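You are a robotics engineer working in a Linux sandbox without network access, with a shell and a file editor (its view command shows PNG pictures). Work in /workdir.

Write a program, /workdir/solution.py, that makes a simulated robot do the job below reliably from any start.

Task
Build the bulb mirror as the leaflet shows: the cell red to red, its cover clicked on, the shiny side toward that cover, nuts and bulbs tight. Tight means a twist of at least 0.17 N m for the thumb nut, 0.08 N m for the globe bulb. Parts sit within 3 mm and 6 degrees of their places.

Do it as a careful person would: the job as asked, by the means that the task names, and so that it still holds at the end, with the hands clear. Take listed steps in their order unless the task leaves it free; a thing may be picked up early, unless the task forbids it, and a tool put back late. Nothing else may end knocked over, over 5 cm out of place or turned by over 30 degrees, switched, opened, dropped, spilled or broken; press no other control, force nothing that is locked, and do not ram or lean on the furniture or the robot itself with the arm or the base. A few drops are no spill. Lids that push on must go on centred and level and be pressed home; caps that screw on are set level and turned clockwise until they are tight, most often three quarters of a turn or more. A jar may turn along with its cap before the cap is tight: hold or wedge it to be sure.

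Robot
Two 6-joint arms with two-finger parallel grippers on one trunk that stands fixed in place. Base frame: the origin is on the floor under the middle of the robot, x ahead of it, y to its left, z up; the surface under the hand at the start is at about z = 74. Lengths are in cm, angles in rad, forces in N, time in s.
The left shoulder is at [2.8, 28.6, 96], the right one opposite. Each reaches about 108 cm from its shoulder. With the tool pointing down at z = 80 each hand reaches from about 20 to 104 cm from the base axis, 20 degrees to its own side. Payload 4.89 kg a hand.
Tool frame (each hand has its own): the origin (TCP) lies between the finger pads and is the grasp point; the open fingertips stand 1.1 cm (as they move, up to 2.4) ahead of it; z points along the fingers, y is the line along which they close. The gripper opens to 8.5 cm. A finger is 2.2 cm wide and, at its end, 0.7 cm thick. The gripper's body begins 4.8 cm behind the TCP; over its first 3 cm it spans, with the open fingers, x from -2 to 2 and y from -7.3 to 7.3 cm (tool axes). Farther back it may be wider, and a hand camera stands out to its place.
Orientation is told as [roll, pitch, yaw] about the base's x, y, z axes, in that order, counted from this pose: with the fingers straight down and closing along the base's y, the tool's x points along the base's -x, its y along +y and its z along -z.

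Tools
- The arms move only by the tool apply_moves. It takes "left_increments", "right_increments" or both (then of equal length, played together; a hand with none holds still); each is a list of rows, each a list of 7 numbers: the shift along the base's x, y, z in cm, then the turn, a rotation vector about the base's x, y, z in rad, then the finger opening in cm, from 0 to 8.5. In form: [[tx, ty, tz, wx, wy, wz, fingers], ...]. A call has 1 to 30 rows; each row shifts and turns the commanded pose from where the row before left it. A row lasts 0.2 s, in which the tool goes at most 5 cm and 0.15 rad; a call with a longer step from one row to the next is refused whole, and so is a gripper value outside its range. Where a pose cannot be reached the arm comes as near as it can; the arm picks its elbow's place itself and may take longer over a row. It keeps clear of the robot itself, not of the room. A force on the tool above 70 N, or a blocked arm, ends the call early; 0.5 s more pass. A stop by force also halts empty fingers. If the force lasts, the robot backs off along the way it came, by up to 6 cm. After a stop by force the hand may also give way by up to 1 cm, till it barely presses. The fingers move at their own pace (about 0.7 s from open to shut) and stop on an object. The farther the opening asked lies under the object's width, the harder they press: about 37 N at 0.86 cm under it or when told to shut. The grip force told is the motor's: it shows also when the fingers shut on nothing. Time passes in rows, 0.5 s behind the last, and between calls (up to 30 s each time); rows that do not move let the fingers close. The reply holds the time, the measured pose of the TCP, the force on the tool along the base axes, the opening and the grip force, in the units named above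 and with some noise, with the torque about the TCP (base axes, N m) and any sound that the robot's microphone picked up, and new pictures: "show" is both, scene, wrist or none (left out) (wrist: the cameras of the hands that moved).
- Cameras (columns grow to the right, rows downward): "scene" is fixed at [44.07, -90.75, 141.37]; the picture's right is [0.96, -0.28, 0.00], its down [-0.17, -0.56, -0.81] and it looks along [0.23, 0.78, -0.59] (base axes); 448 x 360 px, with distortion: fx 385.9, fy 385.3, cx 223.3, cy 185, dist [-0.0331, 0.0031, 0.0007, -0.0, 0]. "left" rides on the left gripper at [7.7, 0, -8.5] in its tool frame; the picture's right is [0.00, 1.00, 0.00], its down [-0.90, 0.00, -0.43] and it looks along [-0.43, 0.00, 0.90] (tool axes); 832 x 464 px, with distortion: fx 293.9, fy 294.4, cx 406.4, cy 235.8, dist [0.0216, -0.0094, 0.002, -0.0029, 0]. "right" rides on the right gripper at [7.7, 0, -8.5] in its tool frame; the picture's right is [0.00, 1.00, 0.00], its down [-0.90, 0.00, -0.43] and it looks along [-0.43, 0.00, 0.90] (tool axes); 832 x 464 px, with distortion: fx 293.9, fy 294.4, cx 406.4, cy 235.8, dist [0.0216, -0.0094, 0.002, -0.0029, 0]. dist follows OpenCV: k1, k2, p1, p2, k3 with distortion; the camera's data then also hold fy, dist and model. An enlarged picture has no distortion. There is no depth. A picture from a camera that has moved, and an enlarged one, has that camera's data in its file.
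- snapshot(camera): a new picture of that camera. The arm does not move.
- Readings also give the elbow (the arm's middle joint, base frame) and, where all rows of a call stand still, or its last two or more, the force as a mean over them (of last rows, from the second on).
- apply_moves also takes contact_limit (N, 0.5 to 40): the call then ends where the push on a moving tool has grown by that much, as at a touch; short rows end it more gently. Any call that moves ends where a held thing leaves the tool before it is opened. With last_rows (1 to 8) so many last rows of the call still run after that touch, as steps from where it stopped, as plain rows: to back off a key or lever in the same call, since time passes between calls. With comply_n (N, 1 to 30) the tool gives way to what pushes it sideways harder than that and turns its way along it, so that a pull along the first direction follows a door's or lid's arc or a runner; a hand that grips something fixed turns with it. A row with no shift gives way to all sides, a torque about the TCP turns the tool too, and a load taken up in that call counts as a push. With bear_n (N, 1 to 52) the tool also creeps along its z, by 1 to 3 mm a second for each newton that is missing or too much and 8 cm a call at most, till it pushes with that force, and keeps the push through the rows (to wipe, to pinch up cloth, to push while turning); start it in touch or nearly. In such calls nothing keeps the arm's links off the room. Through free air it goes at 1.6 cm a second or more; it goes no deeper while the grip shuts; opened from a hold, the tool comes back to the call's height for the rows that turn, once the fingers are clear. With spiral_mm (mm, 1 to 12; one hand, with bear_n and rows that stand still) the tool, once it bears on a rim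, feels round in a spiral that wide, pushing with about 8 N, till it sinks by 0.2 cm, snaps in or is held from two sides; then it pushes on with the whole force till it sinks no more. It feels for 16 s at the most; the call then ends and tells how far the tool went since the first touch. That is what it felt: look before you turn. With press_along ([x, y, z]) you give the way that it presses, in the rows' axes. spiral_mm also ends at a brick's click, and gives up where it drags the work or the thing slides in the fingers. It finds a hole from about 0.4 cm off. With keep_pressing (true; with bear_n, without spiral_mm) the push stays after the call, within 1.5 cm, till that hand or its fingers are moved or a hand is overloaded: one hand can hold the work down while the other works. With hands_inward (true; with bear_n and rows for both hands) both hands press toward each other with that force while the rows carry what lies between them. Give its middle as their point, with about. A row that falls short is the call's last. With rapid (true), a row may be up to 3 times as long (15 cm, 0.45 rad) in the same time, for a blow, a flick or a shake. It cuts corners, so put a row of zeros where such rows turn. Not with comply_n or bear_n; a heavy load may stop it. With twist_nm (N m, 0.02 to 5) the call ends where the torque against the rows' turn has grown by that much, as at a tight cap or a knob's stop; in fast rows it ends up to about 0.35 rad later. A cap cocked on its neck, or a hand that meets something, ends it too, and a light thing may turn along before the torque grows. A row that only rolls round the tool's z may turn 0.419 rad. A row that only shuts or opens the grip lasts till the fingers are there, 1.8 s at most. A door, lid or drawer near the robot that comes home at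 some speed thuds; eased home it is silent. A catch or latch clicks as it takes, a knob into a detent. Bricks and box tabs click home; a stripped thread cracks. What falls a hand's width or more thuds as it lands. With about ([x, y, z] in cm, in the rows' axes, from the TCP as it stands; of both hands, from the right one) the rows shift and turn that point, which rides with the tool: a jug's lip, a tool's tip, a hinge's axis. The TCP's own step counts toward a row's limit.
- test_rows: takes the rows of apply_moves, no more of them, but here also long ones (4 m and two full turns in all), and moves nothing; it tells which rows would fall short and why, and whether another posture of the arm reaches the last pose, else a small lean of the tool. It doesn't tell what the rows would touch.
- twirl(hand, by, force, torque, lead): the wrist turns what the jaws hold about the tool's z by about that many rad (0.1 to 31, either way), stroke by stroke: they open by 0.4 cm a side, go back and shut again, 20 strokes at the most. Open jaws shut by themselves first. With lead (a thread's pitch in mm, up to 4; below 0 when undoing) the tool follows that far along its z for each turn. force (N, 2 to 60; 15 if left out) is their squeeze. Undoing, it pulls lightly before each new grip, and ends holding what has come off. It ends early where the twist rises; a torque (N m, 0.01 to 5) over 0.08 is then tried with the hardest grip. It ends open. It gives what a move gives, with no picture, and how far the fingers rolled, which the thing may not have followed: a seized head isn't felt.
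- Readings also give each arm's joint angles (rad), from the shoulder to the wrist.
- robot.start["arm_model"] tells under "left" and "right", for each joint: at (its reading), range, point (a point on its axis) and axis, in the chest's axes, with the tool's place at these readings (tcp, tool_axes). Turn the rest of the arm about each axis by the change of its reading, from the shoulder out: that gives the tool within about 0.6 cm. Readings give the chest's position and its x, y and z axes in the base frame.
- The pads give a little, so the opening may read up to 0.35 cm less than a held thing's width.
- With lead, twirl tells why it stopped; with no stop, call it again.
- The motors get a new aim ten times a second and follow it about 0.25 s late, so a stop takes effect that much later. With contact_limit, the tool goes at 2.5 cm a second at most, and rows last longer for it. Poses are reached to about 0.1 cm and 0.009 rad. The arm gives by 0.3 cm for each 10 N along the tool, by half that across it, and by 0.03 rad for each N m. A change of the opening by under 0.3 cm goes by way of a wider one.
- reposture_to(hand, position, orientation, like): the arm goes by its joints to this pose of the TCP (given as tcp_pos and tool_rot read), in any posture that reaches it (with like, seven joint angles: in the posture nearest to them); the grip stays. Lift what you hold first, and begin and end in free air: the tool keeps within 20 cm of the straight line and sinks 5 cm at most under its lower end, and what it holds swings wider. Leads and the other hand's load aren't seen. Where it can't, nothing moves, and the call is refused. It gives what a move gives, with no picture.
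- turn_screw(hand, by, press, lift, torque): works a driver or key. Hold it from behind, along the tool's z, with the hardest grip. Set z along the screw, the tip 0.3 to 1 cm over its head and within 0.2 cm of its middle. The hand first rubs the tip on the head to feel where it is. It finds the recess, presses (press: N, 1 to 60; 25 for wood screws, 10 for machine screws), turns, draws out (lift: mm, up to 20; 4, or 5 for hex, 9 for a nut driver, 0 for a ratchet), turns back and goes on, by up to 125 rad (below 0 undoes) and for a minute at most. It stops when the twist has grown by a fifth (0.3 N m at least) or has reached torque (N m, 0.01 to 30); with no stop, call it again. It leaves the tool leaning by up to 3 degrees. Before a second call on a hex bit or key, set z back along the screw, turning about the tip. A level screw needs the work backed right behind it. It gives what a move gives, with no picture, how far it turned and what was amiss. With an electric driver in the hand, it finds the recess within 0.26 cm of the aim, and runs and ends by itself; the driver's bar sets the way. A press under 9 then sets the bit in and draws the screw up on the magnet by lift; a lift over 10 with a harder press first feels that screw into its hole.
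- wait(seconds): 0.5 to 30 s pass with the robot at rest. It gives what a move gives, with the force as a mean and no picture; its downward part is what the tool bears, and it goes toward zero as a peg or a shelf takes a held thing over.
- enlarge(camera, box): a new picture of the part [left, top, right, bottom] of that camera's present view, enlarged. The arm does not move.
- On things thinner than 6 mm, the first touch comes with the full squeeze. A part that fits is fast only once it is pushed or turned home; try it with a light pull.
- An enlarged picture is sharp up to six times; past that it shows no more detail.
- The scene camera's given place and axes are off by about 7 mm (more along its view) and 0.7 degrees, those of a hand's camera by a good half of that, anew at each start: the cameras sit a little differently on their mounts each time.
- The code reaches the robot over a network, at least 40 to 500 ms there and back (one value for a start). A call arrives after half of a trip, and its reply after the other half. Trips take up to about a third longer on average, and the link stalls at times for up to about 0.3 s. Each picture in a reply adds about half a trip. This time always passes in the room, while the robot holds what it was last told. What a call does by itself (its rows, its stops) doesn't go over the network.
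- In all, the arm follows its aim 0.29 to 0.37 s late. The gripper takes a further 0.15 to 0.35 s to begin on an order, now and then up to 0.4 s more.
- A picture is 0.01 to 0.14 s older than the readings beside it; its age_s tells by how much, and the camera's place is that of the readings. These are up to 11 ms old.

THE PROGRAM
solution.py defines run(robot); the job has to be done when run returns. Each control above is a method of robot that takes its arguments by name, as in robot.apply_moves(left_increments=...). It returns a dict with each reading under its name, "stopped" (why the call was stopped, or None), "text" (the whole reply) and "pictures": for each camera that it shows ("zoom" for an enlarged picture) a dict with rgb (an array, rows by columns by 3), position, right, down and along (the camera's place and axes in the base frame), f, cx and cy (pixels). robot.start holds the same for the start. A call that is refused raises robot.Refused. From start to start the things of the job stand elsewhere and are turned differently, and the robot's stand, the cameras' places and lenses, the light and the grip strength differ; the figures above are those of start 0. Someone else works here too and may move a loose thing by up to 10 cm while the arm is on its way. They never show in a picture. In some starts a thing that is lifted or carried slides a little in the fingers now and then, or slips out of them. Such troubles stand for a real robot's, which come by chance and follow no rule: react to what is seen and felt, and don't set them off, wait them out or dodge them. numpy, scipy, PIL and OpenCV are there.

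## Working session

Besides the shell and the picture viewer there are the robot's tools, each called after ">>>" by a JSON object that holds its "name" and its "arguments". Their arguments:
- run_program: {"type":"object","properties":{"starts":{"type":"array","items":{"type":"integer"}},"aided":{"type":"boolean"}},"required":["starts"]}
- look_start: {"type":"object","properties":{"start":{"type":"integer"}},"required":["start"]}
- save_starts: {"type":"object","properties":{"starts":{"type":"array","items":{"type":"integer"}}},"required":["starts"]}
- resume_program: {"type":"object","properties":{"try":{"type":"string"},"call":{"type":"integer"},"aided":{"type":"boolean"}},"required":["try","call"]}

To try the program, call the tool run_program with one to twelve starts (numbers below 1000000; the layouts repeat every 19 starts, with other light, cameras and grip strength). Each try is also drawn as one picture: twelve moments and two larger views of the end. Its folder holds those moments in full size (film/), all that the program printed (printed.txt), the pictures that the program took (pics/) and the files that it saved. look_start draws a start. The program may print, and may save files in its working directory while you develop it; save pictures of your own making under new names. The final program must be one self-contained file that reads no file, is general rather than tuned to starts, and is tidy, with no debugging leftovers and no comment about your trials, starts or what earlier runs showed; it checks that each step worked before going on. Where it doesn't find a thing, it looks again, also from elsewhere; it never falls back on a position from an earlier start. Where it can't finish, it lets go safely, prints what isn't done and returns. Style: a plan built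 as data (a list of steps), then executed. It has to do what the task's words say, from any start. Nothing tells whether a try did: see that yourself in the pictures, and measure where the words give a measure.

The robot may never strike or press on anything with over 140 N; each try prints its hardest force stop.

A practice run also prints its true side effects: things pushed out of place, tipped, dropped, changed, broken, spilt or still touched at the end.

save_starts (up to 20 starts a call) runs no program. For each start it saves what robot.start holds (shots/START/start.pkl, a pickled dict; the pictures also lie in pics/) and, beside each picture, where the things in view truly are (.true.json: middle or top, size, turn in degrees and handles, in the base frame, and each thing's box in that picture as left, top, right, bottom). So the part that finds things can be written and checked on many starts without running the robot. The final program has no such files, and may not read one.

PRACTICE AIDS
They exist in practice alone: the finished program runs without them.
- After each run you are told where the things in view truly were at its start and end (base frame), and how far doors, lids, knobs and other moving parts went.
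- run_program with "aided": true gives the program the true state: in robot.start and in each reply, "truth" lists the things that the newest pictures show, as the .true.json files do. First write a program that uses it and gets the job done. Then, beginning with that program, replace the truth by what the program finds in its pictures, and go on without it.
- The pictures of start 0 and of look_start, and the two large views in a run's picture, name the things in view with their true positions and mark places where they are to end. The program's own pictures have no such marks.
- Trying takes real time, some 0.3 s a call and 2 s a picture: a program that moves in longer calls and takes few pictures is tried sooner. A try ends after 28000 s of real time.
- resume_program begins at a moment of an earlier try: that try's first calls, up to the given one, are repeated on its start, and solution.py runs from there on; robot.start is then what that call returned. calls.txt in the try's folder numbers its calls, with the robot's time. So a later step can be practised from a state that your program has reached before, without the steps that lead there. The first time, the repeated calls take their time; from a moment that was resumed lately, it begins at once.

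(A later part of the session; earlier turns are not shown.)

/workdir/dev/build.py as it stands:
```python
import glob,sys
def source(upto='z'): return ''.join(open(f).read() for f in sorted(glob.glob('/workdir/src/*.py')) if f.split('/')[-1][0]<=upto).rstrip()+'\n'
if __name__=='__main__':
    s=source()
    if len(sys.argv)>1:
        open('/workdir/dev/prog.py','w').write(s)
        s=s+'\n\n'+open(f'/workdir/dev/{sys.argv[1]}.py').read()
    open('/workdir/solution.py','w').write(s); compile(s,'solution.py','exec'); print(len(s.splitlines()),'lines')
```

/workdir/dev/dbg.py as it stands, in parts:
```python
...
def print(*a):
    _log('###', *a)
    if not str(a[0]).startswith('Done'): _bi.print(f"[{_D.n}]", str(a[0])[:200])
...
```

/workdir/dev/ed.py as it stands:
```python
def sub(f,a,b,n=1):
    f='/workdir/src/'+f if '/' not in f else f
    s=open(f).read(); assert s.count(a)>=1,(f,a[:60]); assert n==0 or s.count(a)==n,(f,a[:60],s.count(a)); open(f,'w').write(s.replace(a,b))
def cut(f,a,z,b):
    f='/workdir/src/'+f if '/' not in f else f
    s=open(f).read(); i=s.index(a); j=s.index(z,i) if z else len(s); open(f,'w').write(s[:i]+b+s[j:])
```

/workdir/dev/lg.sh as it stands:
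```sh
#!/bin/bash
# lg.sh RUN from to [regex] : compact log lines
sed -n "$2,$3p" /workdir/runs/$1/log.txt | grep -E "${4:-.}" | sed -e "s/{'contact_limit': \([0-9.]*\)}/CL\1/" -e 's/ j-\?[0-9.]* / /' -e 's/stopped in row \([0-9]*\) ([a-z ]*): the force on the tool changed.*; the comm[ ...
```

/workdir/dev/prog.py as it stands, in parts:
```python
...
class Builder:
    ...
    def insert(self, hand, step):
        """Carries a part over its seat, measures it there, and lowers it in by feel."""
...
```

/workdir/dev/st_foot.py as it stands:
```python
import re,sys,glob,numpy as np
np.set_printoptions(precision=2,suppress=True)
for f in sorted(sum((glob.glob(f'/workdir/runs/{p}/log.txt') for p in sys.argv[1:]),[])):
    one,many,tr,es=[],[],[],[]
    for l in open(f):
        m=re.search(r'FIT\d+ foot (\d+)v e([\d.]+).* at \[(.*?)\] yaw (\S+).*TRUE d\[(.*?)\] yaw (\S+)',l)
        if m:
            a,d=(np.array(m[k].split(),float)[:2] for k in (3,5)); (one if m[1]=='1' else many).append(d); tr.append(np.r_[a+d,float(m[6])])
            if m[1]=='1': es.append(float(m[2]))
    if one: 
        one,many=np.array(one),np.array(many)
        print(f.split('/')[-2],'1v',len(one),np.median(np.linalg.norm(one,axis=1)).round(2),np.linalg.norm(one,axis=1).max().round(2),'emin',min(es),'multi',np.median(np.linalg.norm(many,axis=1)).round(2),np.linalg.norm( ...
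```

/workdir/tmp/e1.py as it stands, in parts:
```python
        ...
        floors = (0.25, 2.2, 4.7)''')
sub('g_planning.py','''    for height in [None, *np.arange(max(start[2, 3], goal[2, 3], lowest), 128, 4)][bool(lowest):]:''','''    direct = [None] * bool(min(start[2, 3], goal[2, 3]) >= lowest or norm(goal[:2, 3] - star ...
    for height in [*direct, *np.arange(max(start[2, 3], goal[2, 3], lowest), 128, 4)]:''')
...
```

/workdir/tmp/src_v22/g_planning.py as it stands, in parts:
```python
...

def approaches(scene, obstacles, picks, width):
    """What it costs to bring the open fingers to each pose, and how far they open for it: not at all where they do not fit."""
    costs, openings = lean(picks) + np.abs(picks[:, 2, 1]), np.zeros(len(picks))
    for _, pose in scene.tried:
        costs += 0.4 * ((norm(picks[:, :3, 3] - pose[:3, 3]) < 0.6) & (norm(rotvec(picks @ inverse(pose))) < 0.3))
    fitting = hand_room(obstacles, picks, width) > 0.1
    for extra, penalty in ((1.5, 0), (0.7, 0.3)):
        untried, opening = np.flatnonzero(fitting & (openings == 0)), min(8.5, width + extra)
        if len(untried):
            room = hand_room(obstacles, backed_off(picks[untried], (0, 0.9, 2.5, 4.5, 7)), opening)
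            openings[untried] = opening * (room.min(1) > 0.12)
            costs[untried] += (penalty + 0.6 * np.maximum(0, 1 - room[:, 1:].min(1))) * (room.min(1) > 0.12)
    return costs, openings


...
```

>>> {"name": "run_program", "arguments": {"starts": [56,62,60,67,68,69,70,71,72,73,74,75], "aided": true}}

```text
start 56: the program ran to its end; ended at 1220 s after 650 calls; force stops 0; side effects: none; picture: runs/027_start56/film.png
truly, at the start (base frame, cm): mirror foot middle [64.6, -7.3, 82.2], turned -82.0 degrees; grooved post middle [67.4, 29.9, 80.0], turned 178.0 degrees; grooved post middle [67.1, 15.9, 80.0], turned 178.0 degrees; mirror panel middle [74.7, 22.7, 79.9], turned -92.0 degrees; light bar middle [62.3, 27.0, 76.6], turned 92.0 degrees; battery cell middle [58.7, -28.7, 75.4], turned -95.0 degrees; battery cover middle [47.9, -33.6, 75.2], turned -98.0 degrees; thumb nut middle [54.3, -15.5, 74.6], turned 37.0 degrees; thumb nut middle [57.0, -47.8, 74.9], turned 167.0 degrees; globe bulb middle [53.7, -8.0, 76.2], turned 115.0 degrees; globe bulb middle [48.2, -7.4, 76.2], turned -85.0 degrees; globe bulb middle [75.4, -10.4, 76.2], turned 1.0 degrees; frame tray middle [65.5, 23.0, 75.7], turned -92.0 degrees; bulb tray middle [64.8, -35.3, 75.0], turned -95.0 degrees; mirror leaflet middle [90.2, -8.3, 87.3], turned -93.0 degrees
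truly, at the end (base frame, cm): mirror foot middle [64.5, -7.3, 82.2], turned -82.0 degrees; grooved post middle [65.1, 2.8, 81.7], turned -81.0 degrees; grooved post middle [68.0, -16.7, 81.7], turned 98.0 degrees; mirror panel middle [66.6, -6.9, 81.6], turned -82.0 degrees; light bar middle [66.6, -7.0, 88.8], turned 98.0 degrees; battery cell middle [62.2, -7.6, 77.4], turned -82.0 degrees; battery cover middle [62.2, -7.6, 77.5], turned -82.0 degrees; thumb nut middle [68.0, -16.9, 89.6], turned 50.0 degrees; thumb nut middle [65.1, 2.9, 89.6], turned -170.0 degrees; globe bulb middle [67.4, -12.1, 91.3], turned 16.0 degrees; globe bulb middle [65.8, -1.9, 91.3], turned -38.0 degrees; globe bulb middle [66.6, -7.0, 91.3], turned 15.0 degrees; bulb tray middle [64.8, -35.3, 75.0], turned -95.0 degrees; frame tray middle [65.5, 23.0, 75.7], turned -92.0 degrees
calls 650 robot 1220s real 1887s cpu 115s built 12

start 62: the program ran to its end; ended at 1286 s after 660 calls; force stops 0; side effects: none; picture: runs/027_start62/film.png
truly, at the start (base frame, cm): mirror foot middle [56.6, 5.8, 82.2], turned -95.0 degrees; grooved post middle [57.3, 41.8, 80.0], turned 176.0 degrees; grooved post middle [56.4, 27.8, 80.0], turned 176.0 degrees; mirror panel middle [64.2, 34.3, 79.9], turned -94.0 degrees; light bar middle [41.8, 28.7, 76.4], turned -65.0 degrees; battery cell middle [46.9, -15.0, 75.4], turned -90.0 degrees; battery cover middle [67.4, -8.4, 75.2], turned -78.0 degrees; thumb nut middle [39.4, -21.4, 74.6], turned 12.0 degrees; thumb nut middle [46.6, 5.7, 74.6], turned 4.0 degrees; globe bulb middle [58.0, -19.6, 76.7], turned 172.0 degrees; globe bulb middle [39.9, -3.9, 76.2], turned -172.0 degrees; globe bulb middle [73.8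, -20.9, 76.2], turned -146.0 degrees; frame tray middle [55.0, 34.9, 75.7], turned -94.0 degrees; bulb tray middle [53.5, -21.0, 75.0], turned -90.0 degrees; mirror leaflet middle [81.0, 7.0, 87.3], turned -90.0 degrees
truly, at the end (base frame, cm): mirror foot middle [56.5, 6.1, 82.2], turned -96.0 degrees; grooved post middle [59.6, 15.7, 81.7], turned -96.0 degrees; grooved post middle [57.5, -4.0, 81.7], turned 83.0 degrees; mirror panel middle [58.6, 5.9, 81.6], turned -96.0 degrees; light bar middle [58.6, 5.8, 88.8], turned -96.0 degrees; battery cell middle [54.2, 6.3, 77.3], turned -96.0 degrees; battery cover middle [54.2, 6.3, 77.5], turned -96.0 degrees; thumb nut middle [59.6, 15.8, 89.6], turned 26.0 degrees; thumb nut middle [57.4, -4.1, 89.6], turned -29.0 degrees; globe bulb middle [58.0, 0.7, 91.3], turned 174.0 degrees; globe bulb middle [58.6, 5.8, 91.3], turned -175.0 degrees; globe bulb middle [59.2, 11.0, 91.3], turned -102.0 degrees; frame tray middle [55.1, 34.9, 75.7], turned -94.0 degrees; bulb tray middle [53.5, -21.0, 75.0], turned -90.0 degrees
calls 660 robot 1286s real 1941s cpu 117s built 12

start 60: the program ran to its end; ended at 1446 s after 715 calls; force stops 0; side effects: none; picture: runs/027_start60/film.png
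truly, at the start (base frame, cm): mirror foot middle [56.1, -10.3, 82.2], turned 94.0 degrees; grooved post middle [52.0, 28.8, 80.0], turned 172.0 degrees; grooved post middle [50.2, 14.9, 80.0], turned 172.0 degrees; mirror panel middle [58.4, 20.9, 79.9], turned -98.0 degrees; light bar middle [38.2, 13.5, 76.7], turned 69.0 degrees; battery cell middle [41.9, -30.0, 75.4], turned -90.0 degrees; battery cover middle [45.4, -53.8, 75.2], turned -87.0 degrees; thumb nut middle [58.9, -33.4, 75.1], turned 12.0 degrees; thumb nut middle [39.4, -50.8, 74.6], turned -177.0 degrees; globe bulb middle [31.6, -16.8, 76.2], turned -176.0 degrees; globe bulb middle [78.0, -35.9, 76.2], turned 173.0 degrees; globe bulb middle [64.1, -42.1, 76.2], turned 110.0 degrees; bulb tray middle [48.5, -36.0, 75.0], turned -90.0 degrees; mirror leaflet middle [75.4, -4.9, 87.3], turned -92.0 degrees; frame tray middle [49.3, 22.1, 75.7], turned -98.0 degrees
truly, at the end (base frame, cm): mirror foot middle [55.9, -9.8, 82.2], turned 93.0 degrees; grooved post middle [54.4, -19.6, 81.7], turned 94.0 degrees; grooved post middle [53.4, -0.1, 81.7], turned -87.0 degrees; mirror panel middle [53.9, -9.9, 81.6], turned 93.0 degrees; light bar middle [53.9, -10.0, 88.8], turned 93.0 degrees; battery cover middle [58.3, -9.7, 77.5], turned -87.0 degrees; thumb nut middle [53.4, 0.1, 89.6], turned 23.0 degrees; thumb nut middle [54.5, -19.9, 89.6], turned -159.0 degrees; globe bulb middle [53.9, -10.0, 91.3], turned -152.0 degrees; globe bulb middle [54.2, -15.2, 91.3], turned -120.0 degrees; globe bulb middle [53.6, -4.8, 91.3], turned 180.0 degrees; bulb tray middle [48.6, -36.0, 75.0], turned -90.0 degrees; frame tray middle [49.3, 22.1, 75.7], turned -98.0 degrees
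[55] At the cell, red end to the red plate: the cell is not in the fingers any more.
calls 715 robot 1446s real 2141s cpu 128s built 12

start 67: the program ran to its end; ended at 1455 s after 706 calls; force stops 0; side effects: none; picture: runs/027_start67/film.png
truly, at the start (base frame, cm): mirror foot middle [55.3, 3.0, 82.2], turned -177.0 degrees; grooved post middle [60.9, 35.5, 80.0], turned -177.0 degrees; grooved post middle [61.6, 21.6, 80.0], turned -177.0 degrees; mirror panel middle [68.7, 28.9, 79.9], turned -87.0 degrees; light bar middle [48.5, 28.8, 76.6], turned 131.0 degrees; battery cell middle [51.9, -20.0, 75.4], turned -90.0 degrees; battery cover middle [60.4, -8.7, 75.2], turned -63.0 degrees; thumb nut middle [78.1, -28.3, 74.6], turned 168.0 degrees; thumb nut middle [43.3, -13.7, 74.6], turned -65.0 degrees; globe bulb middle [74.7, -20.0, 76.2], turned 108.0 degrees; globe bulb middle [52.2, -10.6, 76.2], turned 54.0 degrees; globe bulb middle [50.3, -38.9, 76.2], turned 98.0 degrees; bulb tray middle [58.5, -26.0, 75.0], turned -90.0 degrees; frame tray middle [59.5, 28.4, 75.7], turned -87.0 degrees; mirror leaflet middle [84.6, 5.5, 87.3], turned -89.0 degrees
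truly, at the end (base frame, cm): mirror foot middle [55.3, 2.8, 82.2], turned -177.0 degrees; grooved post middle [65.3, 1.4, 81.7], turned -177.0 degrees; grooved post middle [45.6, 0.3, 81.7], turned 1.0 degrees; mirror panel middle [55.5, 0.8, 81.6], turned -176.0 degrees; light bar middle [55.3, 0.9, 88.8], turned -177.0 degrees; battery cover middle [55.2, 5.2, 77.5], turned 3.0 degrees; thumb nut middle [65.4, 1.4, 89.6], turned -172.0 degrees; thumb nut middle [45.4, 0.3, 89.6], turned -84.0 degrees; globe bulb middle [50.2, 0.6, 91.3], turned 130.0 degrees; globe bulb middle [55.3, 0.9, 91.3], turned 64.0 degrees; globe bulb middle [60.5, 1.2, 91.3], turned 134.0 degrees; frame tray middle [59.5, 28.4, 75.7], turned -87.0 degrees; bulb tray middle [58.6, -26.0, 75.0], turned -90.0 degrees
[374] At the second nut: the fingers did not close on the nut as they should.
[377] The nut is looked for anew.
calls 706 robot 1455s real 2095s cpu 138s built 12

start 68: the program ran to its end; ended at 1372 s after 669 calls; force stops 0; side effects: none; picture: runs/027_start68/film.png
truly, at the start (base frame, cm): mirror foot middle [56.2, 1.2, 82.2], turned -92.0 degrees; grooved post middle [52.6, 38.9, 80.0], turned -166.0 degrees; grooved post middle [56.1, 25.3, 80.0], turned -166.0 degrees; mirror panel middle [61.5, 33.9, 79.9], turned -76.0 degrees; light bar middle [43.5, 24.7, 76.7], turned -36.0 degrees; battery cell middle [47.0, -19.0, 75.4], turned -90.0 degrees; battery cover middle [53.5, -32.1, 75.7], turned 5.0 degrees; thumb nut middle [37.6, -13.6, 74.6], turned 153.0 degrees; thumb nut middle [42.9, -22.8, 75.2], turned -179.0 degrees; globe bulb middle [40.4, -7.1, 76.2], turned 134.0 degrees; globe bulb middle [66.1, 7.4, 76.2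], turned 92.0 degrees; globe bulb middle [56.1, -26.9, 76.7], turned 156.0 degrees; bulb tray middle [53.7, -25.0, 75.0], turned -90.0 degrees; frame tray middle [52.6, 31.6, 75.7], turned -76.0 degrees; mirror leaflet middle [79.9, -6.4, 87.3], turned -89.0 degrees
truly, at the end (base frame, cm): mirror foot middle [56.3, 1.1, 82.2], turned -92.0 degrees; grooved post middle [58.7, 10.8, 81.7], turned -93.0 degrees; grooved post middle [57.9, -8.7, 81.7], turned 88.0 degrees; mirror panel middle [58.3, 1.1, 81.6], turned -92.0 degrees; light bar middle [58.3, 1.1, 88.8], turned -92.0 degrees; battery cell middle [53.9, 1.2, 77.3], turned -92.0 degrees; battery cover middle [53.9, 1.2, 77.5], turned 88.0 degrees; thumb nut middle [58.7, 11.1, 89.6], turned 142.0 degrees; thumb nut middle [57.9, -8.9, 89.6], turned 167.0 degrees; globe bulb middle [58.1, -4.1, 91.3], turned 167.0 degrees; globe bulb middle [58.3, 1.1, 91.3], turned 94.0 degrees; globe bulb middle [58.5, 6.3, 91.3], turned -141.0 degrees; frame tray middle [52.6, 31.6, 75.7], turned -76.0 degrees; bulb tray middle [53.8, -25.0, 75.0], turned -90.0 degrees
calls 669 robot 1372s real 2007s cpu 115s built 12

start 69: the program ran to its end; ended at 1293 s after 625 calls; force stops 0; side effects: none; picture: runs/027_start69/film.png
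truly, at the start (base frame, cm): mirror foot middle [51.1, -1.9, 82.2], turned 32.0 degrees; grooved post middle [57.0, 32.4, 80.0], turned 178.0 degrees; grooved post middle [56.5, 18.5, 80.0], turned 178.0 degrees; mirror panel middle [64.1, 25.2, 79.9], turned -92.0 degrees; light bar middle [48.5, 25.8, 76.9], turned -92.0 degrees; battery cell middle [46.9, -25.0, 75.4], turned -90.0 degrees; battery cover middle [42.0, -47.8, 75.2], turned -173.0 degrees; thumb nut middle [55.8, -47.4, 74.6], turned -88.0 degrees; thumb nut middle [38.2, -32.7, 74.6], turned 34.0 degrees; globe bulb middle [38.1, -25.1, 76.2], turned 77.0 degrees; globe bulb middle [63.9, -33.2, 76.7], turned 144.0 degrees; globe bulb middle [54.1, -29.8, 76.7], turned 146.0 degrees; frame tray middle [54.9, 25.5, 75.7], turned -92.0 degrees; bulb tray middle [53.5, -31.0, 75.0], turned -90.0 degrees; mirror leaflet middle [80.9, -11.4, 87.3], turned -101.0 degrees
truly, at the end (base frame, cm): mirror foot middle [51.0, -1.7, 82.2], turned 32.0 degrees; grooved post middle [41.5, -5.2, 81.7], turned 33.0 degrees; grooved post middle [58.2, 5.1, 81.7], turned -149.0 degrees; mirror panel middle [49.9, 0.0, 81.6], turned 32.0 degrees; light bar middle [49.9, -0.1, 88.8], turned -148.0 degrees; battery cell middle [52.2, -3.8, 77.3], turned 32.0 degrees; battery cover middle [52.2, -3.8, 77.5], turned -148.0 degrees; thumb nut middle [41.4, -5.3, 89.6], turned -65.0 degrees; thumb nut middle [58.4, 5.3, 89.6], turned 36.0 degrees; globe bulb middle [49.9, -0.1, 91.3], turned 114.0 degrees; globe bulb middle [45.5, -2.8, 91.3], turned -175.0 degrees; globe bulb middle [54.3, 2.7, 91.3], turned -177.0 degrees; bulb tray middle [53.5, -31.0, 75.0], turned -90.0 degrees; frame tray middle [54.9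, 25.5, 75.7], turned -92.0 degrees
calls 625 robot 1293s real 1899s cpu 109s built 12

start 70: the program ran to its end; ended at 1242 s after 668 calls; force stops 0; side effects: none; picture: runs/027_start70/film.png
truly, at the start (base frame, cm): mirror foot middle [65.3, 11.1, 82.2], turned 86.0 degrees; grooved post middle [60.6, 49.1, 80.0], turned -174.0 degrees; grooved post middle [62.0, 35.2, 80.0], turned -174.0 degrees; mirror panel middle [68.7, 42.9, 79.9], turned -84.0 degrees; light bar middle [52.1, 20.0, 76.1], turned -100.0 degrees; battery cell middle [52.1, -9.4, 75.4], turned -88.0 degrees; battery cover middle [54.8, -37.2, 75.2], turned 169.0 degrees; thumb nut middle [49.7, 0.9, 74.6], turned -9.0 degrees; thumb nut middle [80.9, -29.4, 74.6], turned -132.0 degrees; globe bulb middle [43.3, -23.9, 76.2], turned -171.0 degrees; globe bulb middle [52.3, -17.4, 76.7], turned 84.0 degrees; globe bulb middle [47.7, -6.6, 75.8], turned -83.0 degrees; frame tray middle [59.5, 42.0, 75.7], turned -84.0 degrees; bulb tray middle [59.0, -15.1, 75.0], turned -88.0 degrees; mirror leaflet middle [85.8, 8.5, 87.3], turned -91.0 degrees
truly, at the end (base frame, cm): mirror foot middle [65.1, 11.0, 82.2], turned 86.0 degrees; grooved post middle [62.5, 1.3, 81.7], turned 86.0 degrees; grooved post middle [63.7, 20.9, 81.7], turned -93.0 degrees; mirror panel middle [63.1, 11.1, 81.6], turned 87.0 degrees; light bar middle [63.0, 11.2, 88.8], turned -94.0 degrees; battery cell middle [67.5, 10.9, 77.3], turned 87.0 degrees; battery cover middle [67.5, 10.9, 77.5], turned -94.0 degrees; thumb nut middle [63.7, 21.1, 89.6], turned -31.0 degrees; thumb nut middle [62.4, 1.2, 89.6], turned -118.0 degrees; globe bulb middle [62.7, 6.0, 91.3], turned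 -125.0 degrees; globe bulb middle [63.3, 16.3, 91.3], turned 129.0 degrees; globe bulb middle [63.0, 11.2, 91.3], turned -30.0 degrees; frame tray middle [59.5, 42.0, 75.7], turned -84.0 degrees; bulb tray middle [59.0, -15.1, 75.0], turned -88.0 degrees
calls 668 robot 1242s real 1910s cpu 118s built 12

start 71: the program ran to its end; ended at 1272 s after 642 calls; force stops 0; side effects: none; picture: runs/027_start71/film.png
truly, at the start (base frame, cm): mirror foot middle [55.5, -8.0, 82.2], turned -90.0 degrees; grooved post middle [57.7, 29.3, 80.0], turned 178.0 degrees; grooved post middle [57.1, 15.3, 80.0], turned 178.0 degrees; mirror panel middle [64.8, 22.0, 79.9], turned -92.0 degrees; light bar middle [42.6, 6.5, 76.0], turned -72.0 degrees; battery cell middle [46.9, -30.0, 75.4], turned -90.0 degrees; battery cover middle [52.8, -41.6, 75.7], turned 116.0 degrees; thumb nut middle [65.9, -49.0, 74.9], turned 151.0 degrees; thumb nut middle [46.4, -15.9, 74.6], turned -43.0 degrees; globe bulb middle [65.9, -5.4, 76.2], turned 116.0 degrees; globe bulb middle [51.5, -50.7, 76.2], turned 20.0 degrees; globe bulb middle [68.7, -37.1, 76.2], turned 98.0 degrees; frame tray middle [55.6, 22.4, 75.7], turned -92.0 degrees; bulb tray middle [53.5, -36.0, 75.0], turned -90.0 degrees; mirror leaflet middle [80.7, -3.6, 87.3], turned -89.0 degrees
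truly, at the end (base frame, cm): mirror foot middle [55.6, -8.0, 82.2], turned -90.0 degrees; grooved post middle [57.7, 1.8, 81.7], turned -91.0 degrees; grooved post middle [57.5, -17.9, 81.7], turned 89.0 degrees; mirror panel middle [57.6, -8.1, 81.6], turned -90.0 degrees; light bar middle [57.6, -8.1, 88.8], turned -90.0 degrees; battery cell middle [53.2, -8.0, 77.3], turned -90.0 degrees; battery cover middle [53.2, -8.0, 77.5], turned 89.0 degrees; thumb nut middle [57.6, 1.9, 89.6], turned 151.0 degrees; thumb nut middle [57.5, -18.1, 89.6], turned -36.0 degrees; globe bulb middle [57.6, -8.1, 91.3], turned 121.0 degrees; globe bulb middle [57.6, -2.9, 91.3], turned 113.0 degrees; globe bulb middle [57.6, -13.3, 91.3], turned 160.0 degrees; bulb tray middle [53.5, -36.0, 75.0], turned -90.0 degrees; frame tray middle [55.6, 22.4, 75.7], turned -92.0 degrees
calls 642 robot 1272s real 1930s cpu 111s built 12

start 72: the program ran to its end; ended at 1307 s after 662 calls; force stops 0; side effects: none; picture: runs/027_start72/film.png
truly, at the start (base frame, cm): mirror foot middle [49.5, -6.2, 82.2], turned -174.0 degrees; grooved post middle [49.0, 27.6, 80.0], turned -163.0 degrees; grooved post middle [53.1, 14.2, 80.0], turned -163.0 degrees; mirror panel middle [58.1, 23.1, 79.9], turned -73.0 degrees; light bar middle [40.8, 12.8, 76.4], turned -83.0 degrees; battery cell middle [41.9, -30.0, 75.4], turned -90.0 degrees; battery cover middle [56.0, -43.6, 75.7], turned -87.0 degrees; thumb nut middle [36.9, -19.3, 74.6], turned 127.0 degrees; thumb nut middle [64.2, -52.0, 74.6], turned 120.0 degrees; globe bulb middle [47.7, -18.0, 76.2], turned -133.0 degrees; globe bulb middle [65.4, -38.2, 76.2], turned 91.0 degrees; globe bulb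 middle [34.4, -30.4, 76.2], turned -58.0 degrees; bulb tray middle [48.5, -36.0, 75.0], turned -90.0 degrees; frame tray middle [49.3, 20.4, 75.7], turned -73.0 degrees; mirror leaflet middle [76.0, -8.0, 87.3], turned -90.0 degrees
truly, at the end (base frame, cm): mirror foot middle [49.5, -6.2, 82.2], turned -174.0 degrees; grooved post middle [59.4, -7.1, 81.7], turned -177.0 degrees; grooved post middle [39.9, -9.1, 81.7], turned 6.0 degrees; mirror panel middle [49.6, -8.0, 81.6], turned -174.0 degrees; light bar middle [49.6, -8.1, 88.8], turned -174.0 degrees; battery cell middle [49.2, -3.8, 77.3], turned -174.0 degrees; battery cover middle [49.2, -3.8, 77.5], turned 6.0 degrees; thumb nut middle [39.7, -9.2, 89.6], turned 109.0 degrees; thumb nut middle [59.6, -7.1, 89.6], turned 148.0 degrees; globe bulb middle [49.6, -8.1, 91.3], turned -124.0 degrees; globe bulb middle [54.8, -7.6, 91.3], turned 132.0 degrees; globe bulb middle [44.5, -8.6, 91.3], turned -17.0 degrees; bulb tray middle [48.5, -36.0, 75.0], turned -90.0 degrees; frame tray middle [49.3, 20.4, 75.7], turned -73.0 degrees
calls 662 robot 1307s real 1952s cpu 113s built 12

start 73: the program ran to its end; ended at 1400 s after 690 calls; force stops 0; side effects: none; picture: runs/027_start73/film.png
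truly, at the start (base frame, cm): mirror foot middle [59.1, 9.1, 82.2], turned 55.0 degrees; grooved post middle [55.9, 44.1, 80.0], turned 172.0 degrees; grooved post middle [54.1, 30.2, 80.0], turned 172.0 degrees; mirror panel middle [62.3, 36.2, 79.9], turned -98.0 degrees; light bar middle [38.7, 41.2, 75.6], turned -103.0 degrees; battery cell middle [47.4, -13.6, 75.4], turned -88.0 degrees; battery cover middle [47.6, -25.1, 75.7], turned -88.0 degrees; thumb nut middle [50.4, -34.0, 74.6], turned 118.0 degrees; thumb nut middle [64.8, -10.5, 75.2], turned -25.0 degrees; globe bulb middle [37.6, -6.5, 76.2], turned -114.0 degrees; globe bulb middle [42.3, 11.1, 76.2], turned 31.0 degrees; globe bulb middle [73.7, -19.7, 76.2], turned -10.0 degrees; bulb tray middle [54.3, -19.4, 75.0], turned -88.0 degrees; frame tray middle [53.2, 37.4, 75.7], turned -98.0 degrees; mirror leaflet middle [81.0, 7.0, 87.3], turned -90.0 degrees
truly, at the end (base frame, cm): mirror foot middle [59.1, 9.2, 82.2], turned 55.0 degrees; grooved post middle [51.8, 2.4, 81.7], turned 54.0 degrees; grooved post middle [63.1, 18.4, 81.7], turned -125.0 degrees; mirror panel middle [57.5, 10.3, 81.6], turned 55.0 degrees; light bar middle [57.5, 10.4, 88.8], turned -125.0 degrees; battery cover middle [61.0, 7.8, 77.5], turned -125.0 degrees; thumb nut middle [51.7, 2.2, 89.6], turned 99.0 degrees; thumb nut middle [63.2, 18.5, 89.6], turned -29.0 degrees; globe bulb middle [54.5, 6.1, 91.3], turned -19.0 degrees; globe bulb middle [57.5, 10.4, 91.3], turned 46.0 degrees; globe bulb middle [60.5, 14.6, 91.3], turned 20.0 degrees; frame tray middle [53.2, 37.4, 75.7], turned -98.0 degrees; bulb tray middle [54.3, -19.4, 75.0], turned -88.0 degrees
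[504] At the second bulb: the fingers did not close on the bulb as they should.
[578] The bulb is looked for anew.
[601] The bulb is looked for anew.
calls 690 robot 1400s real 2051s cpu 174s built 12

start 74: the program ran to its end; ended at 1135 s after 615 calls; force stops 0; side effects: none; picture: runs/027_start74/film.png
truly, at the start (base frame, cm): mirror foot middle [53.4, -15.9, 82.2], turned 177.0 degrees; grooved post middle [54.7, 28.8, 80.0], turned -179.0 degrees; grooved post middle [55.0, 14.8, 80.0], turned -179.0 degrees; mirror panel middle [62.3, 21.9, 79.9], turned -89.0 degrees; light bar middle [43.5, 18.5, 76.7], turned 67.0 degrees; battery cell middle [48.0, -30.6, 75.4], turned -91.0 degrees; battery cover middle [48.4, -40.1, 75.7], turned 39.0 degrees; thumb nut middle [65.2, -7.1, 74.6], turned -179.0 degrees; thumb nut middle [43.7, -31.6, 75.2], turned -172.0 degrees; globe bulb middle [38.0, -35.7, 76.2], turned -72.0 degrees; globe bulb middle [64.3, -43.3, 76.7], turned 66.0 degrees; globe bulb middle [66.9, -54.7, 76.2], turned 95.0 degrees; bulb tray middle [54.6, -36.6, 75.0], turned -91.0 degrees; mirror leaflet middle [80.9, 1.3, 87.3], turned -88.0 degrees; frame tray middle [53.1, 21.7, 75.7], turned -89.0 degrees
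truly, at the end (base frame, cm): mirror foot middle [53.2, -15.9, 82.2], turned 177.0 degrees; grooved post middle [62.9, -18.5, 81.7], turned 175.0 degrees; grooved post middle [43.3, -17.3, 81.7], turned -3.0 degrees; mirror panel middle [53.1, -17.8, 81.6], turned 177.0 degrees; light bar middle [53.1, -17.9, 88.8], turned -3.0 degrees; battery cell middle [53.4, -13.5, 77.3], turned 176.0 degrees; battery cover middle [53.4, -13.5, 77.5], turned -3.0 degrees; thumb nut middle [63.1, -18.5, 89.6], turned 154.0 degrees; thumb nut middle [43.1, -17.3, 89.6], turned -137.0 degrees; globe bulb middle [53.1, -17.9, 91.3], turned -41.0 degrees; globe bulb middle [47.9, -17.6, 91.3], turned 99.0 degrees; globe bulb middle [58.3, -18.2, 91.3], turned 142.0 degrees; bulb tray middle [54.5, -36.6, 75.0], turned -90.0 degrees; frame tray middle [53.0, 21.7, 75.7], turned -89.0 degrees
calls 615 robot 1135s real 1793s cpu 106s built 12

start 75: the program ran to its end; ended at 1238 s after 635 calls; force stops 0; side effects: none; picture: runs/027_start75/film.png
truly, at the start (base frame, cm): mirror foot middle [64.6, -7.3, 82.2], turned -82.0 degrees; grooved post middle [67.4, 29.9, 80.0], turned 178.0 degrees; grooved post middle [67.1, 15.9, 80.0], turned 178.0 degrees; mirror panel middle [74.7, 22.7, 79.9], turned -92.0 degrees; light bar middle [62.3, 27.0, 76.6], turned 92.0 degrees; battery cell middle [58.7, -28.7, 75.4], turned -95.0 degrees; battery cover middle [47.9, -33.6, 75.2], turned -98.0 degrees; thumb nut middle [54.3, -15.5, 74.6], turned 37.0 degrees; thumb nut middle [57.0, -47.8, 74.9], turned 167.0 degrees; globe bulb middle [53.7, -8.0, 76.2], turned 115.0 degrees; globe bulb middle [48.2, -7.4, 76.2], turned -85.0 degrees; globe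 bulb middle [75.4, -10.4, 76.2], turned 1.0 degrees; frame tray middle [65.5, 23.0, 75.7], turned -92.0 degrees; bulb tray middle [64.8, -35.3, 75.0], turned -95.0 degrees
truly, at the end (base frame, cm): mirror foot middle [64.6, -7.3, 82.2], turned -82.0 degrees; grooved post middle [65.3, 2.7, 81.7], turned -82.0 degrees; grooved post middle [68.0, -16.7, 81.7], turned 98.0 degrees; mirror panel middle [66.7, -7.0, 81.6], turned -82.0 degrees; light bar middle [66.7, -7.0, 88.8], turned 98.0 degrees; battery cell middle [62.2, -7.6, 77.3], turned -82.0 degrees; battery cover middle [62.2, -7.6, 77.5], turned -82.0 degrees; thumb nut middle [68.0, -16.9, 89.6], turned 51.0 degrees; thumb nut middle [65.2, 2.9, 89.6], turned -164.0 degrees; globe bulb middle [67.4, -12.1, 91.3], turned 159.0 degrees; globe bulb middle [66.0, -1.8, 91.3], turned -42.0 degrees; globe bulb middle [66.7, -7.0, 91.3], turned 15.0 degrees; bulb tray middle [64.8, -35.3, 75.0], turned -95.0 degrees; frame tray middle [65.5, 23.0, 75.7], turned -92.0 degrees
calls 635 robot 1238s real 1878s cpu 114s built 12
```

```bash
cd /workdir; cat dev/tight.sh; for r in runs/027*; do dev/tight.sh $(basename $r); done 2>&1 | cut -c1-230 | head -30; python dev/st_foot.py '027*'
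```

```text
#!/bin/bash
awk '/regrip>pinch>grip/{match($0,/w[0-9.]+\/[0-9.]+/); g=substr($0,RSTART,RLENGTH)} /tighten>regrip>roll/{printf " | "} /1r .*screw>tighten  *$/{match($0,/M\[[^]]*\]/); split(substr($0,RSTART+2,RLENGTH-3),m,","); printf "%d ", m[3]*100} /### Done.*(nut|bulb)/{printf "(%s) %s\n", g, $5}' /workdir/runs/$1/log.txt
 | 12 17 18 15 5 -2 18 23 31 27 (w2.62/37.6) nut.
 | 5 3 7 11 13 16 17 17 8 30 36 38 (w2.51/38.0) nut.
 | 9 15 12 15 (w2.77/21.3) bulb.
 | 7 10 16 15 (w2.77/20.9) bulb.
 | 9 10 14 16 (w2.75/19.1) bulb.
 | 6 8 8 16 14 21 27 24 31 (w2.49/27.9) nut.
 | 4 9 13 10 18 15 25 24 23 20 15 15 7 -3 20 28 34 43 (w2.6/27.7) nut.
 | 11 10 10 15 (w2.77/16.2) bulb.
 | 9 11 14 12 (w2.76/16.4) bulb.
 | 9 10 13 10 14 (w2.76/16.6) bulb.
 | 6 15 14 17 17 25 28 33 (w2.38/42.5) nut.
 | 0 9 7 0 16 16 20 27 21 31 (w2.53/43.2) nut.
 | 11 15 16 15 (w2.76/16.6) bulb.
 | 10 13 15 14 (w2.77/16.5) bulb.
 | 12 15 13 14 (w2.78/16.6) bulb.
 | 4 8 13 11 19 23 24 19 14 13 3 -7 17 21 25 35 (w2.64/43.8) nut.
 | 8 11 9 8 3 4 14 15 22 26 32 (w2.62/43.5) nut.
 | 10 15 14 14 (w2.76/22.6) bulb.
 | 11 13 15 15 (w2.77/20.2) bulb.
 | 8 11 2 16 19 (w2.75/20.9) bulb.
 | 7 9 17 11 19 18 23 17 18 9 7 -1 3 28 34 33 (w2.57/27.1) nut.
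 | 6 9 6 26 16 7 5 -1 -11 22 28 15 28 (w2.62/26.3) nut.
 | 12 11 12 15 (w2.73/15.8) bulb.
 | 8 12 12 11 17 (w2.74/15.6) bulb.
 | 7 11 15 14 (w2.78/15.8) bulb.
 | 8 9 14 16 19 24 24 28 (w2.47/33.7) nut.
 | 4 11 8 8 19 19 25 24 26 (w2.49/33.7) nut.
 | 9 13 11 14 (w2.73/13.6) bulb.
 | 8 9 13 11 16 (w2.77/13.6) bulb.
 | 10 13 9 14 (w2.75/13.2) bulb.
027_start56 1v 31 0.05 0.17 emin 0.72 multi 0.05 0.14 walk 0.1 0.0
027_start60 1v 31 0.09 0.17 emin 0.74 multi 0.08 0.15 walk 0.5 -1.0
027_start62 1v 31 0.08 0.23 emin 0.69 multi 0.08 0.13 walk 0.3 -1.0
027_start67 1v 31 0.08 0.13 emin 0.76 multi 0.06 0.11 walk 0.2 0.0
027_start68 1v 31 0.08 0.16 emin 0.72 multi 0.05 0.13 walk 0.1 0.0
027_start69 1v 31 0.07 0.1 emin 0.78 multi 0.07 0.11 walk 0.2 0.0
027_start70 1v 31 0.11 0.24 emin 0.7 multi 0.07 0.17 walk 0.2 0.0
027_start71 1v 31 0.04 0.14 emin 0.65 multi 0.04 0.1 walk 0.1 0.0
027_start72 1v 31 0.08 0.14 emin 0.84 multi 0.09 0.16 walk 0.0 0.0
027_start73 1v 31 0.09 0.13 emin 0.86 multi 0.05 0.14 walk 0.1 0.0
027_start74 1v 31 0.08 0.17 emin 0.81 multi 0.04 0.16 walk 0.2 0.0
027_start75 1v 31 0.12 0.18 emin 0.84 multi 0.09 0.13 walk 0.0 0.0
```

```bash
cd /workdir; n=$(grep -n "did not close on the bulb" runs/027_start73/log.txt | cut -d: -f1); dev/lg.sh 027_start73 $((n-8)) $((n+250)) 'FIT[0-9]* bulb|###|^ +bulb|take_hold|SURVEY' 170 | head -50
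```

```text
499 r enlarge [328,187,467,273] fetch>take_hold>look
  FIT211 bulb 2v e0.95(116) c0.83 moved 0.01/0.5 at [37.57 -6.49 76.24] yaw 0.0 tilt 0.1 TRUE d[ 0.03 -0.01 -0.04] yaw -114.0 tilt 0 take_hold>refine>fit
  FIT212 bulb 2v e0.95(116) c0.83 moved 0.01/0.6 at [37.57 -6.49 76.24] yaw 0.0 tilt 0.1 TRUE d[ 0.03 -0.01 -0.04] yaw -114.0 tilt 0 take_hold>refine>fit
500 t970 r 2r  [37.54,-6.47,82.91] e0.03/0.008 F[-0.8,0.5,-1.2] M[0.02,0.02,-0.01] w4.29/0.1 fetch>take_hold  
501 t973 r 10r CL6 [37.62,-6.49,78.45] e0.06/0.008 F[0.0,0.6,0.8] M[0.0,-0.04,-0.02] w4.29/0.1 fetch>take_hold  
502 t975 r 3r  [37.61,-6.5,78.45] e0.01/0.008 F[0.0,0.3,1.3] M[0.04,0.01,0.02] w2.38/0.1 take_hold>pinch>grip  
503 t976 r 3r  [37.61,-6.5,78.45] e0.01/0.008 F[0.2,-0.1,1.0] M[-0.02,0.0,0.0] w4.3/0.0 fetch>take_hold>grip  
504 t978 r 4r  [37.6,-6.49,84.44] e0.01/0.008 F[-0.1,0.1,-0.2] M[-0.05,-0.02,-0.04] w4.3/0.0 fetch>take_hold  
### At the second bulb: the fingers did not close on the bulb as they should.
  FIT213 bulb 1v e0.93(64) c0.87 moved 0.13/0.0 at [ 73.76 -19.66  76.17] yaw -0.0 tilt 0.0 TRUE d[-0.06 -0.04  0.03] yaw -10.0 tilt 0 inspect>best_reading>fit
  FIT214 bulb 1v e0.80(58) c0.96 moved 0.11/7.4 at [ 73.82 -19.58  76.27] yaw -3.7 tilt 11.4 TRUE d[-0.12 -0.12 -0.07] yaw -10.0 tilt 0 inspect>best_reading>fit
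  FIT215 bulb 9v e0.84(146) c0.89 moved 0.17/0.2 at [ 73.65 -19.7   76.31] yaw -0.0 tilt 0.2 TRUE d[ 0.05 -0.   -0.11] yaw -10.0 tilt 0 inspect>refine>fit
  FIT216 bulb 9v e0.84(146) c0.89 moved 0.18/0.2 at [ 73.65 -19.7   76.31] yaw -0.0 tilt 0.2 TRUE d[ 0.05 -0.   -0.11] yaw -10.0 tilt 0 inspect>refine>fit
508 t989 r 6r  [73.57,-19.75,84.44] e0.09/0.006 F[0.2,-0.2,-0.2] M[-0.02,0.04,-0.02] w4.32/0.0 take_hold>travel>follow  
509 r enlarge [329,187,468,273] fetch>take_hold>look
  FIT218 bulb 2v e0.92(116) c0.93 moved 0.12/0.9 at [ 73.72 -19.65  76.23] yaw -0.0 tilt 1.0 TRUE d[-0.02 -0.05 -0.03] yaw -10.0 tilt 0 take_hold>refine>fit
  FIT219 bulb 2v e0.92(116) c0.93 moved 0.12/0.9 at [ 73.72 -19.65  76.23] yaw -0.0 tilt 1.0 TRUE d[-0.02 -0.05 -0.03] yaw -10.0 tilt 0 take_hold>refine>fit
510 t990 r 2r  [73.64,-19.58,82.89] e0.02/0.007 F[-0.8,0.0,-0.5] M[-0.03,-0.01,-0.03] w4.32/0.1 fetch>take_hold  
511 t993 r 10r CL6 [73.76,-19.66,78.4] e0.08/0.008 F[0.1,-0.6,-0.5] M[-0.01,0.0,-0.01] w4.32/0.0 fetch>take_hold  
512 t995 r 3r  [73.76,-19.66,78.41] e0.02/0.008 F[0.3,0.2,1.2] M[0.03,-0.02,0.01] w2.74/20.5 take_hold>pinch>grip  
  FIT220 bulb 2v e0.85(107) c0.63 moved 0.04/0.6 at [60.37 14.67 95.43] yaw 25.0 tilt 0.7 TRUE d[ 0.03 -0.07 -0.03] yaw 15.0 tilt 1 measure_load>find_load>fit
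  FIT221 bulb 2v e0.85(107) c0.63 moved 0.04/0.6 at [60.36 14.67 95.43] yaw 25.0 tilt 0.7 TRUE d[ 0.04 -0.07 -0.03] yaw 15.0 tilt 1 measure_load>find_load>fit
  FIT224 bulb 2v e0.96(114) c0.94 moved 0.04/0.9 at [60.49 14.59 92.21] yaw 24.7 tilt 0.9 TRUE d[ 0.01  0.01 -0.01] yaw 15.0 tilt 0 measure_seated>fit
  FIT231 bulb 2v e0.95(88) c0.83 moved 0.12/2.1 at [60.5  14.61 91.37] yaw -5.3 tilt 2.1 TRUE d[-0.   -0.01 -0.07] yaw 20.0 tilt 0 screw>measure_seated>fit
### Done: the second bulb.
### The bulb is looked for anew.
  SURVEY232 2s
     bulb tray at [ 54.18 -19.39  75.  ] yaw -88.2 tilt 0.0
     bulb at [57.45 10.32 91.37] yaw 55.0 tilt 0.0 TRUE d[ 0.05  0.08 -0.07] yaw 46.0 tilt 0
     bulb at [60.44 14.58 91.37] yaw 55.0 tilt 0.0 TRUE d[ 0.06  0.02 -0.07] yaw 20.0 tilt 0
     bulb at [ 38.96 -14.11  76.05] yaw -0.0 tilt 0.0 TRUE d[-0.26  0.41 -0.85] yaw -152.0 tilt 75
### The bulb is looked for anew.
  SURVEY233 3s
     bulb tray at [ 54.07 -19.38  75.  ] yaw -87.8 tilt 0.0
     bulb at [57.47 10.34 91.37] yaw 55.0 tilt 0.0 TRUE d[ 0.03  0.06 -0.07] yaw 46.0 tilt 0
     bulb at [60.45 14.6  91.37] yaw 55.0 tilt 0.0 TRUE d[ 0.05 -0.   -0.07] yaw 20.0 tilt 0
     bulb at [ 38.66 -13.57  75.19] yaw -82.4 tilt 71.7 TRUE d[ 0.04 -0.13  0.01] yaw -152.0 tilt 75
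  FIT234 bulb 1v e0.94(66) c0.95 moved 0.29/35.2 at [ 38.81 -13.68  75.13] yaw -84.8 tilt 75.0 TRUE d[-0.11 -0.02  0.07] yaw -152.0 tilt 75 inspect>best_reading>fit
  FIT235 bulb 1v e0.94(66) c0.95 moved 0.20/20.3 at [ 38.82 -13.66  75.1 ] yaw -84.7 tilt 75.0 TRUE d[-0.12 -0.04  0.1 ] yaw -152.0 tilt 75 inspect>best_reading>fit
  FIT236 bulb 1v e0.93(66) c0.95 moved 0.19/5.4 at [ 38.82 -13.66  75.1 ] yaw -84.6 tilt 75.0 TRUE d[-0.12 -0.04  0.1 ] yaw -152.0 tilt 75 inspect>best_reading>fit
  FIT237 bulb 1v e0.93(66) c0.95 moved 0.28/9.6 at [ 38.81 -13.67  75.11] yaw -84.6 tilt 75.0 TRUE d[-0.11 -0.03  0.09] yaw -152.0 tilt 75 inspect>best_reading>fit
  FIT238 bulb 1v e0.94(66) c0.95 moved 0.20/3.8 at [ 38.81 -13.68  75.13] yaw -84.1 tilt 74.2 TRUE d[-0.11 -0.02  0.07] yaw -152.0 tilt 75 inspect>best_reading>fit
  FIT239 bulb 2v e0.86(149) c0.87 moved 0.40/50.2 at [ 38.8  -13.73  75.23] yaw -84.8 tilt 75.0 TRUE d[-0.1   0.03 -0.03] yaw -152.0 tilt 75 inspect>best_reading>fit
  FIT240 bulb 2v e0.86(149) c0.88 moved 0.29/35.3 at [ 38.8  -13.73  75.23] yaw -84.7 tilt 75.0 TRUE d[-0.1   0.03 -0.03] yaw -152.0 tilt 75 inspect>best_reading>fit
  FIT241 bulb 2v e0.86(149) c0.87 moved 0.20/20.4 at [ 38.8  -13.73  75.23] yaw -84.6 tilt 75.0 TRUE d[-0.1   0.03 -0.03] yaw -152.0 tilt 75 inspect>best_reading>fit
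  FIT242 bulb 2v e0.86(149) c0.87 moved 0.19/5.4 at [ 38.8  -13.73  75.23] yaw -84.6 tilt 75.0 TRUE d[-0.1   0.03 -0.03] yaw -152.0 tilt 75 inspect>best_reading>fit
  FIT243 bulb 2v e0.86(149) c0.87 moved 0.26/9.5 at [ 38.8  -13.73  75.23] yaw -84.5 tilt 75.0 TRUE d[-0.1   0.03 -0.03] yaw -152.0 tilt 75 inspect>best_reading>fit
  FIT244 bulb 2v e0.88(149) c0.87 moved 0.37/24.5 at [ 38.8  -13.73  75.23] yaw -84.5 tilt 75.0 TRUE d[-0.1   0.03 -0.03] yaw -152.0 tilt 75 inspect>best_reading>fit
  FIT245 bulb 2v e0.87(149) c0.87 moved 0.21/3.9 at [ 38.8  -13.73  75.23] yaw -83.8 tilt 74.8 TRUE d[-0.1   0.03 -0.03] yaw -152.0 tilt 75 inspect>best_reading>fit
  FIT246 bulb 10v e0.69(316) c0.85 moved 0.09/1.7 at [ 38.73 -13.68  75.19] yaw -83.5 tilt 74.1 TRUE d[-0.03 -0.02  0.01] yaw -152.0 tilt 75 inspect>refine>fit
```

```bash
cd /workdir; python - <<'E'
import sys; sys.path.insert(0,'dev')
from ed import *
sub('g_planning.py','''def approaches(''','''def approaches(''')
import build,ast,re,collections
s=build.source(); t=ast.parse(s)
names=collections.Counter(re.findall(r'[A-Za-z_]\w*',s))
for n in ast.walk(t):
    if isinstance(n,(ast.FunctionDef,ast.ClassDef)) and names[n.name]<2 and not n.name.startswith('__'): print('unused def',n.name)
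    if isinstance(n,(ast.Import,ast.ImportFrom)):
        for a in n.names:
            if names[a.asname or a.name]<2: print('unused import',a.name)
    if isinstance(n,ast.FunctionDef):
        st={x.id for x in ast.walk(n) if isinstance(x,ast.Name) and isinstance(x.ctx,ast.Store)}|{a.arg for a in n.args.args}
        ld={x.id for x in ast.walk(n) if isinstance(x,ast.Name) and isinstance(x.ctx,ast.Load)}
        u=st-ld-{'_','self'}
        if u: print('unused local',n.name,u)
for n in t.body:
    if isinstance(n,ast.Assign):
        for x in ast.walk(n):
            if isinstance(x,ast.Name) and isinstance(x.ctx,ast.Store) and names[x.id]<2: print('unused const',x.id)
for c in re.findall(r'^    "(\w+)": \(\(',s,re.M):
    if s.count(f'"{c}"')<2: print('unused colour',c)
L=s.splitlines()
for i,l in enumerate(L):
    if len(l)>128: print(i+1,len(l),l.strip()[:70])
    if l.startswith('# -----') and i and (L[i-1] or (L[i-2] and i>20)): print('spacing',i+1,l[-20:])
print([l.strip() for l in L if '#' in l and not l.strip().startswith('# ---')].__len__())
print(re.findall(r'(?i).{20}\b(?:start \d|trial|debug|truth|earlier run|open\().{10}',s))
E
```

```text
unused def run
unused local search {'total'}
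854 129 measured = [measure_edges(view, [foot], others, reach) if reach < 1 el
spacing 965 ---------- the scene
1039 130 built = moved(self.built, frame(TABLE * EZ) @ inverse(self.foot.pose))
1040 131 places = [place for count in {1, len(built)} for place in atlas.search
1056 129 trays = sorted((thing for thing in self.furniture if thing.kind is not
1057 132 found = [(1.0, tray.pose @ turn @ PANEL_CLIPS) for turn in QUARTERS[:4
1062 130 turns = [0] if kind.alike is ANY_SPIN and abs(rest[2, 2]) > 0.99 else 
1146 132 slack = np.c_[joints - self.limits[:, 0] - 0.05, self.limits[:, 1] - 0
1249 134 rows.append([*map(float, pose[:3, 3] - self.aim[:3, 3]), *map(float, r
1328 129 views.append(self.view_from(self.pose, self.link.call("enlarge", camer
1440 130 for (rank, depth), aside, flip, angle in product(enumerate(hold.depths
1443 137 poses.append(frame(hold.point, np.c_[np.cross(across, ahead), across, 
1535 145 NUDGES = [np.vstack([NONE, radius * circle(4) @ rot(turn * EZ)]) for r
1639 131 views, rolls = [hand.view_from(pose, robot=robot) for pose in poses], 
1765 130 result, pose = best_reading(kind, part.pose, views, others, LOOSE * 0.
1915 132 self.vantage(watcher, points, subjects, views + known, sweep=shifted(h
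2142 132 hand = max((hand, hand.other), key=lambda hand: min(1, hand.arm_room(o
28
[]
```

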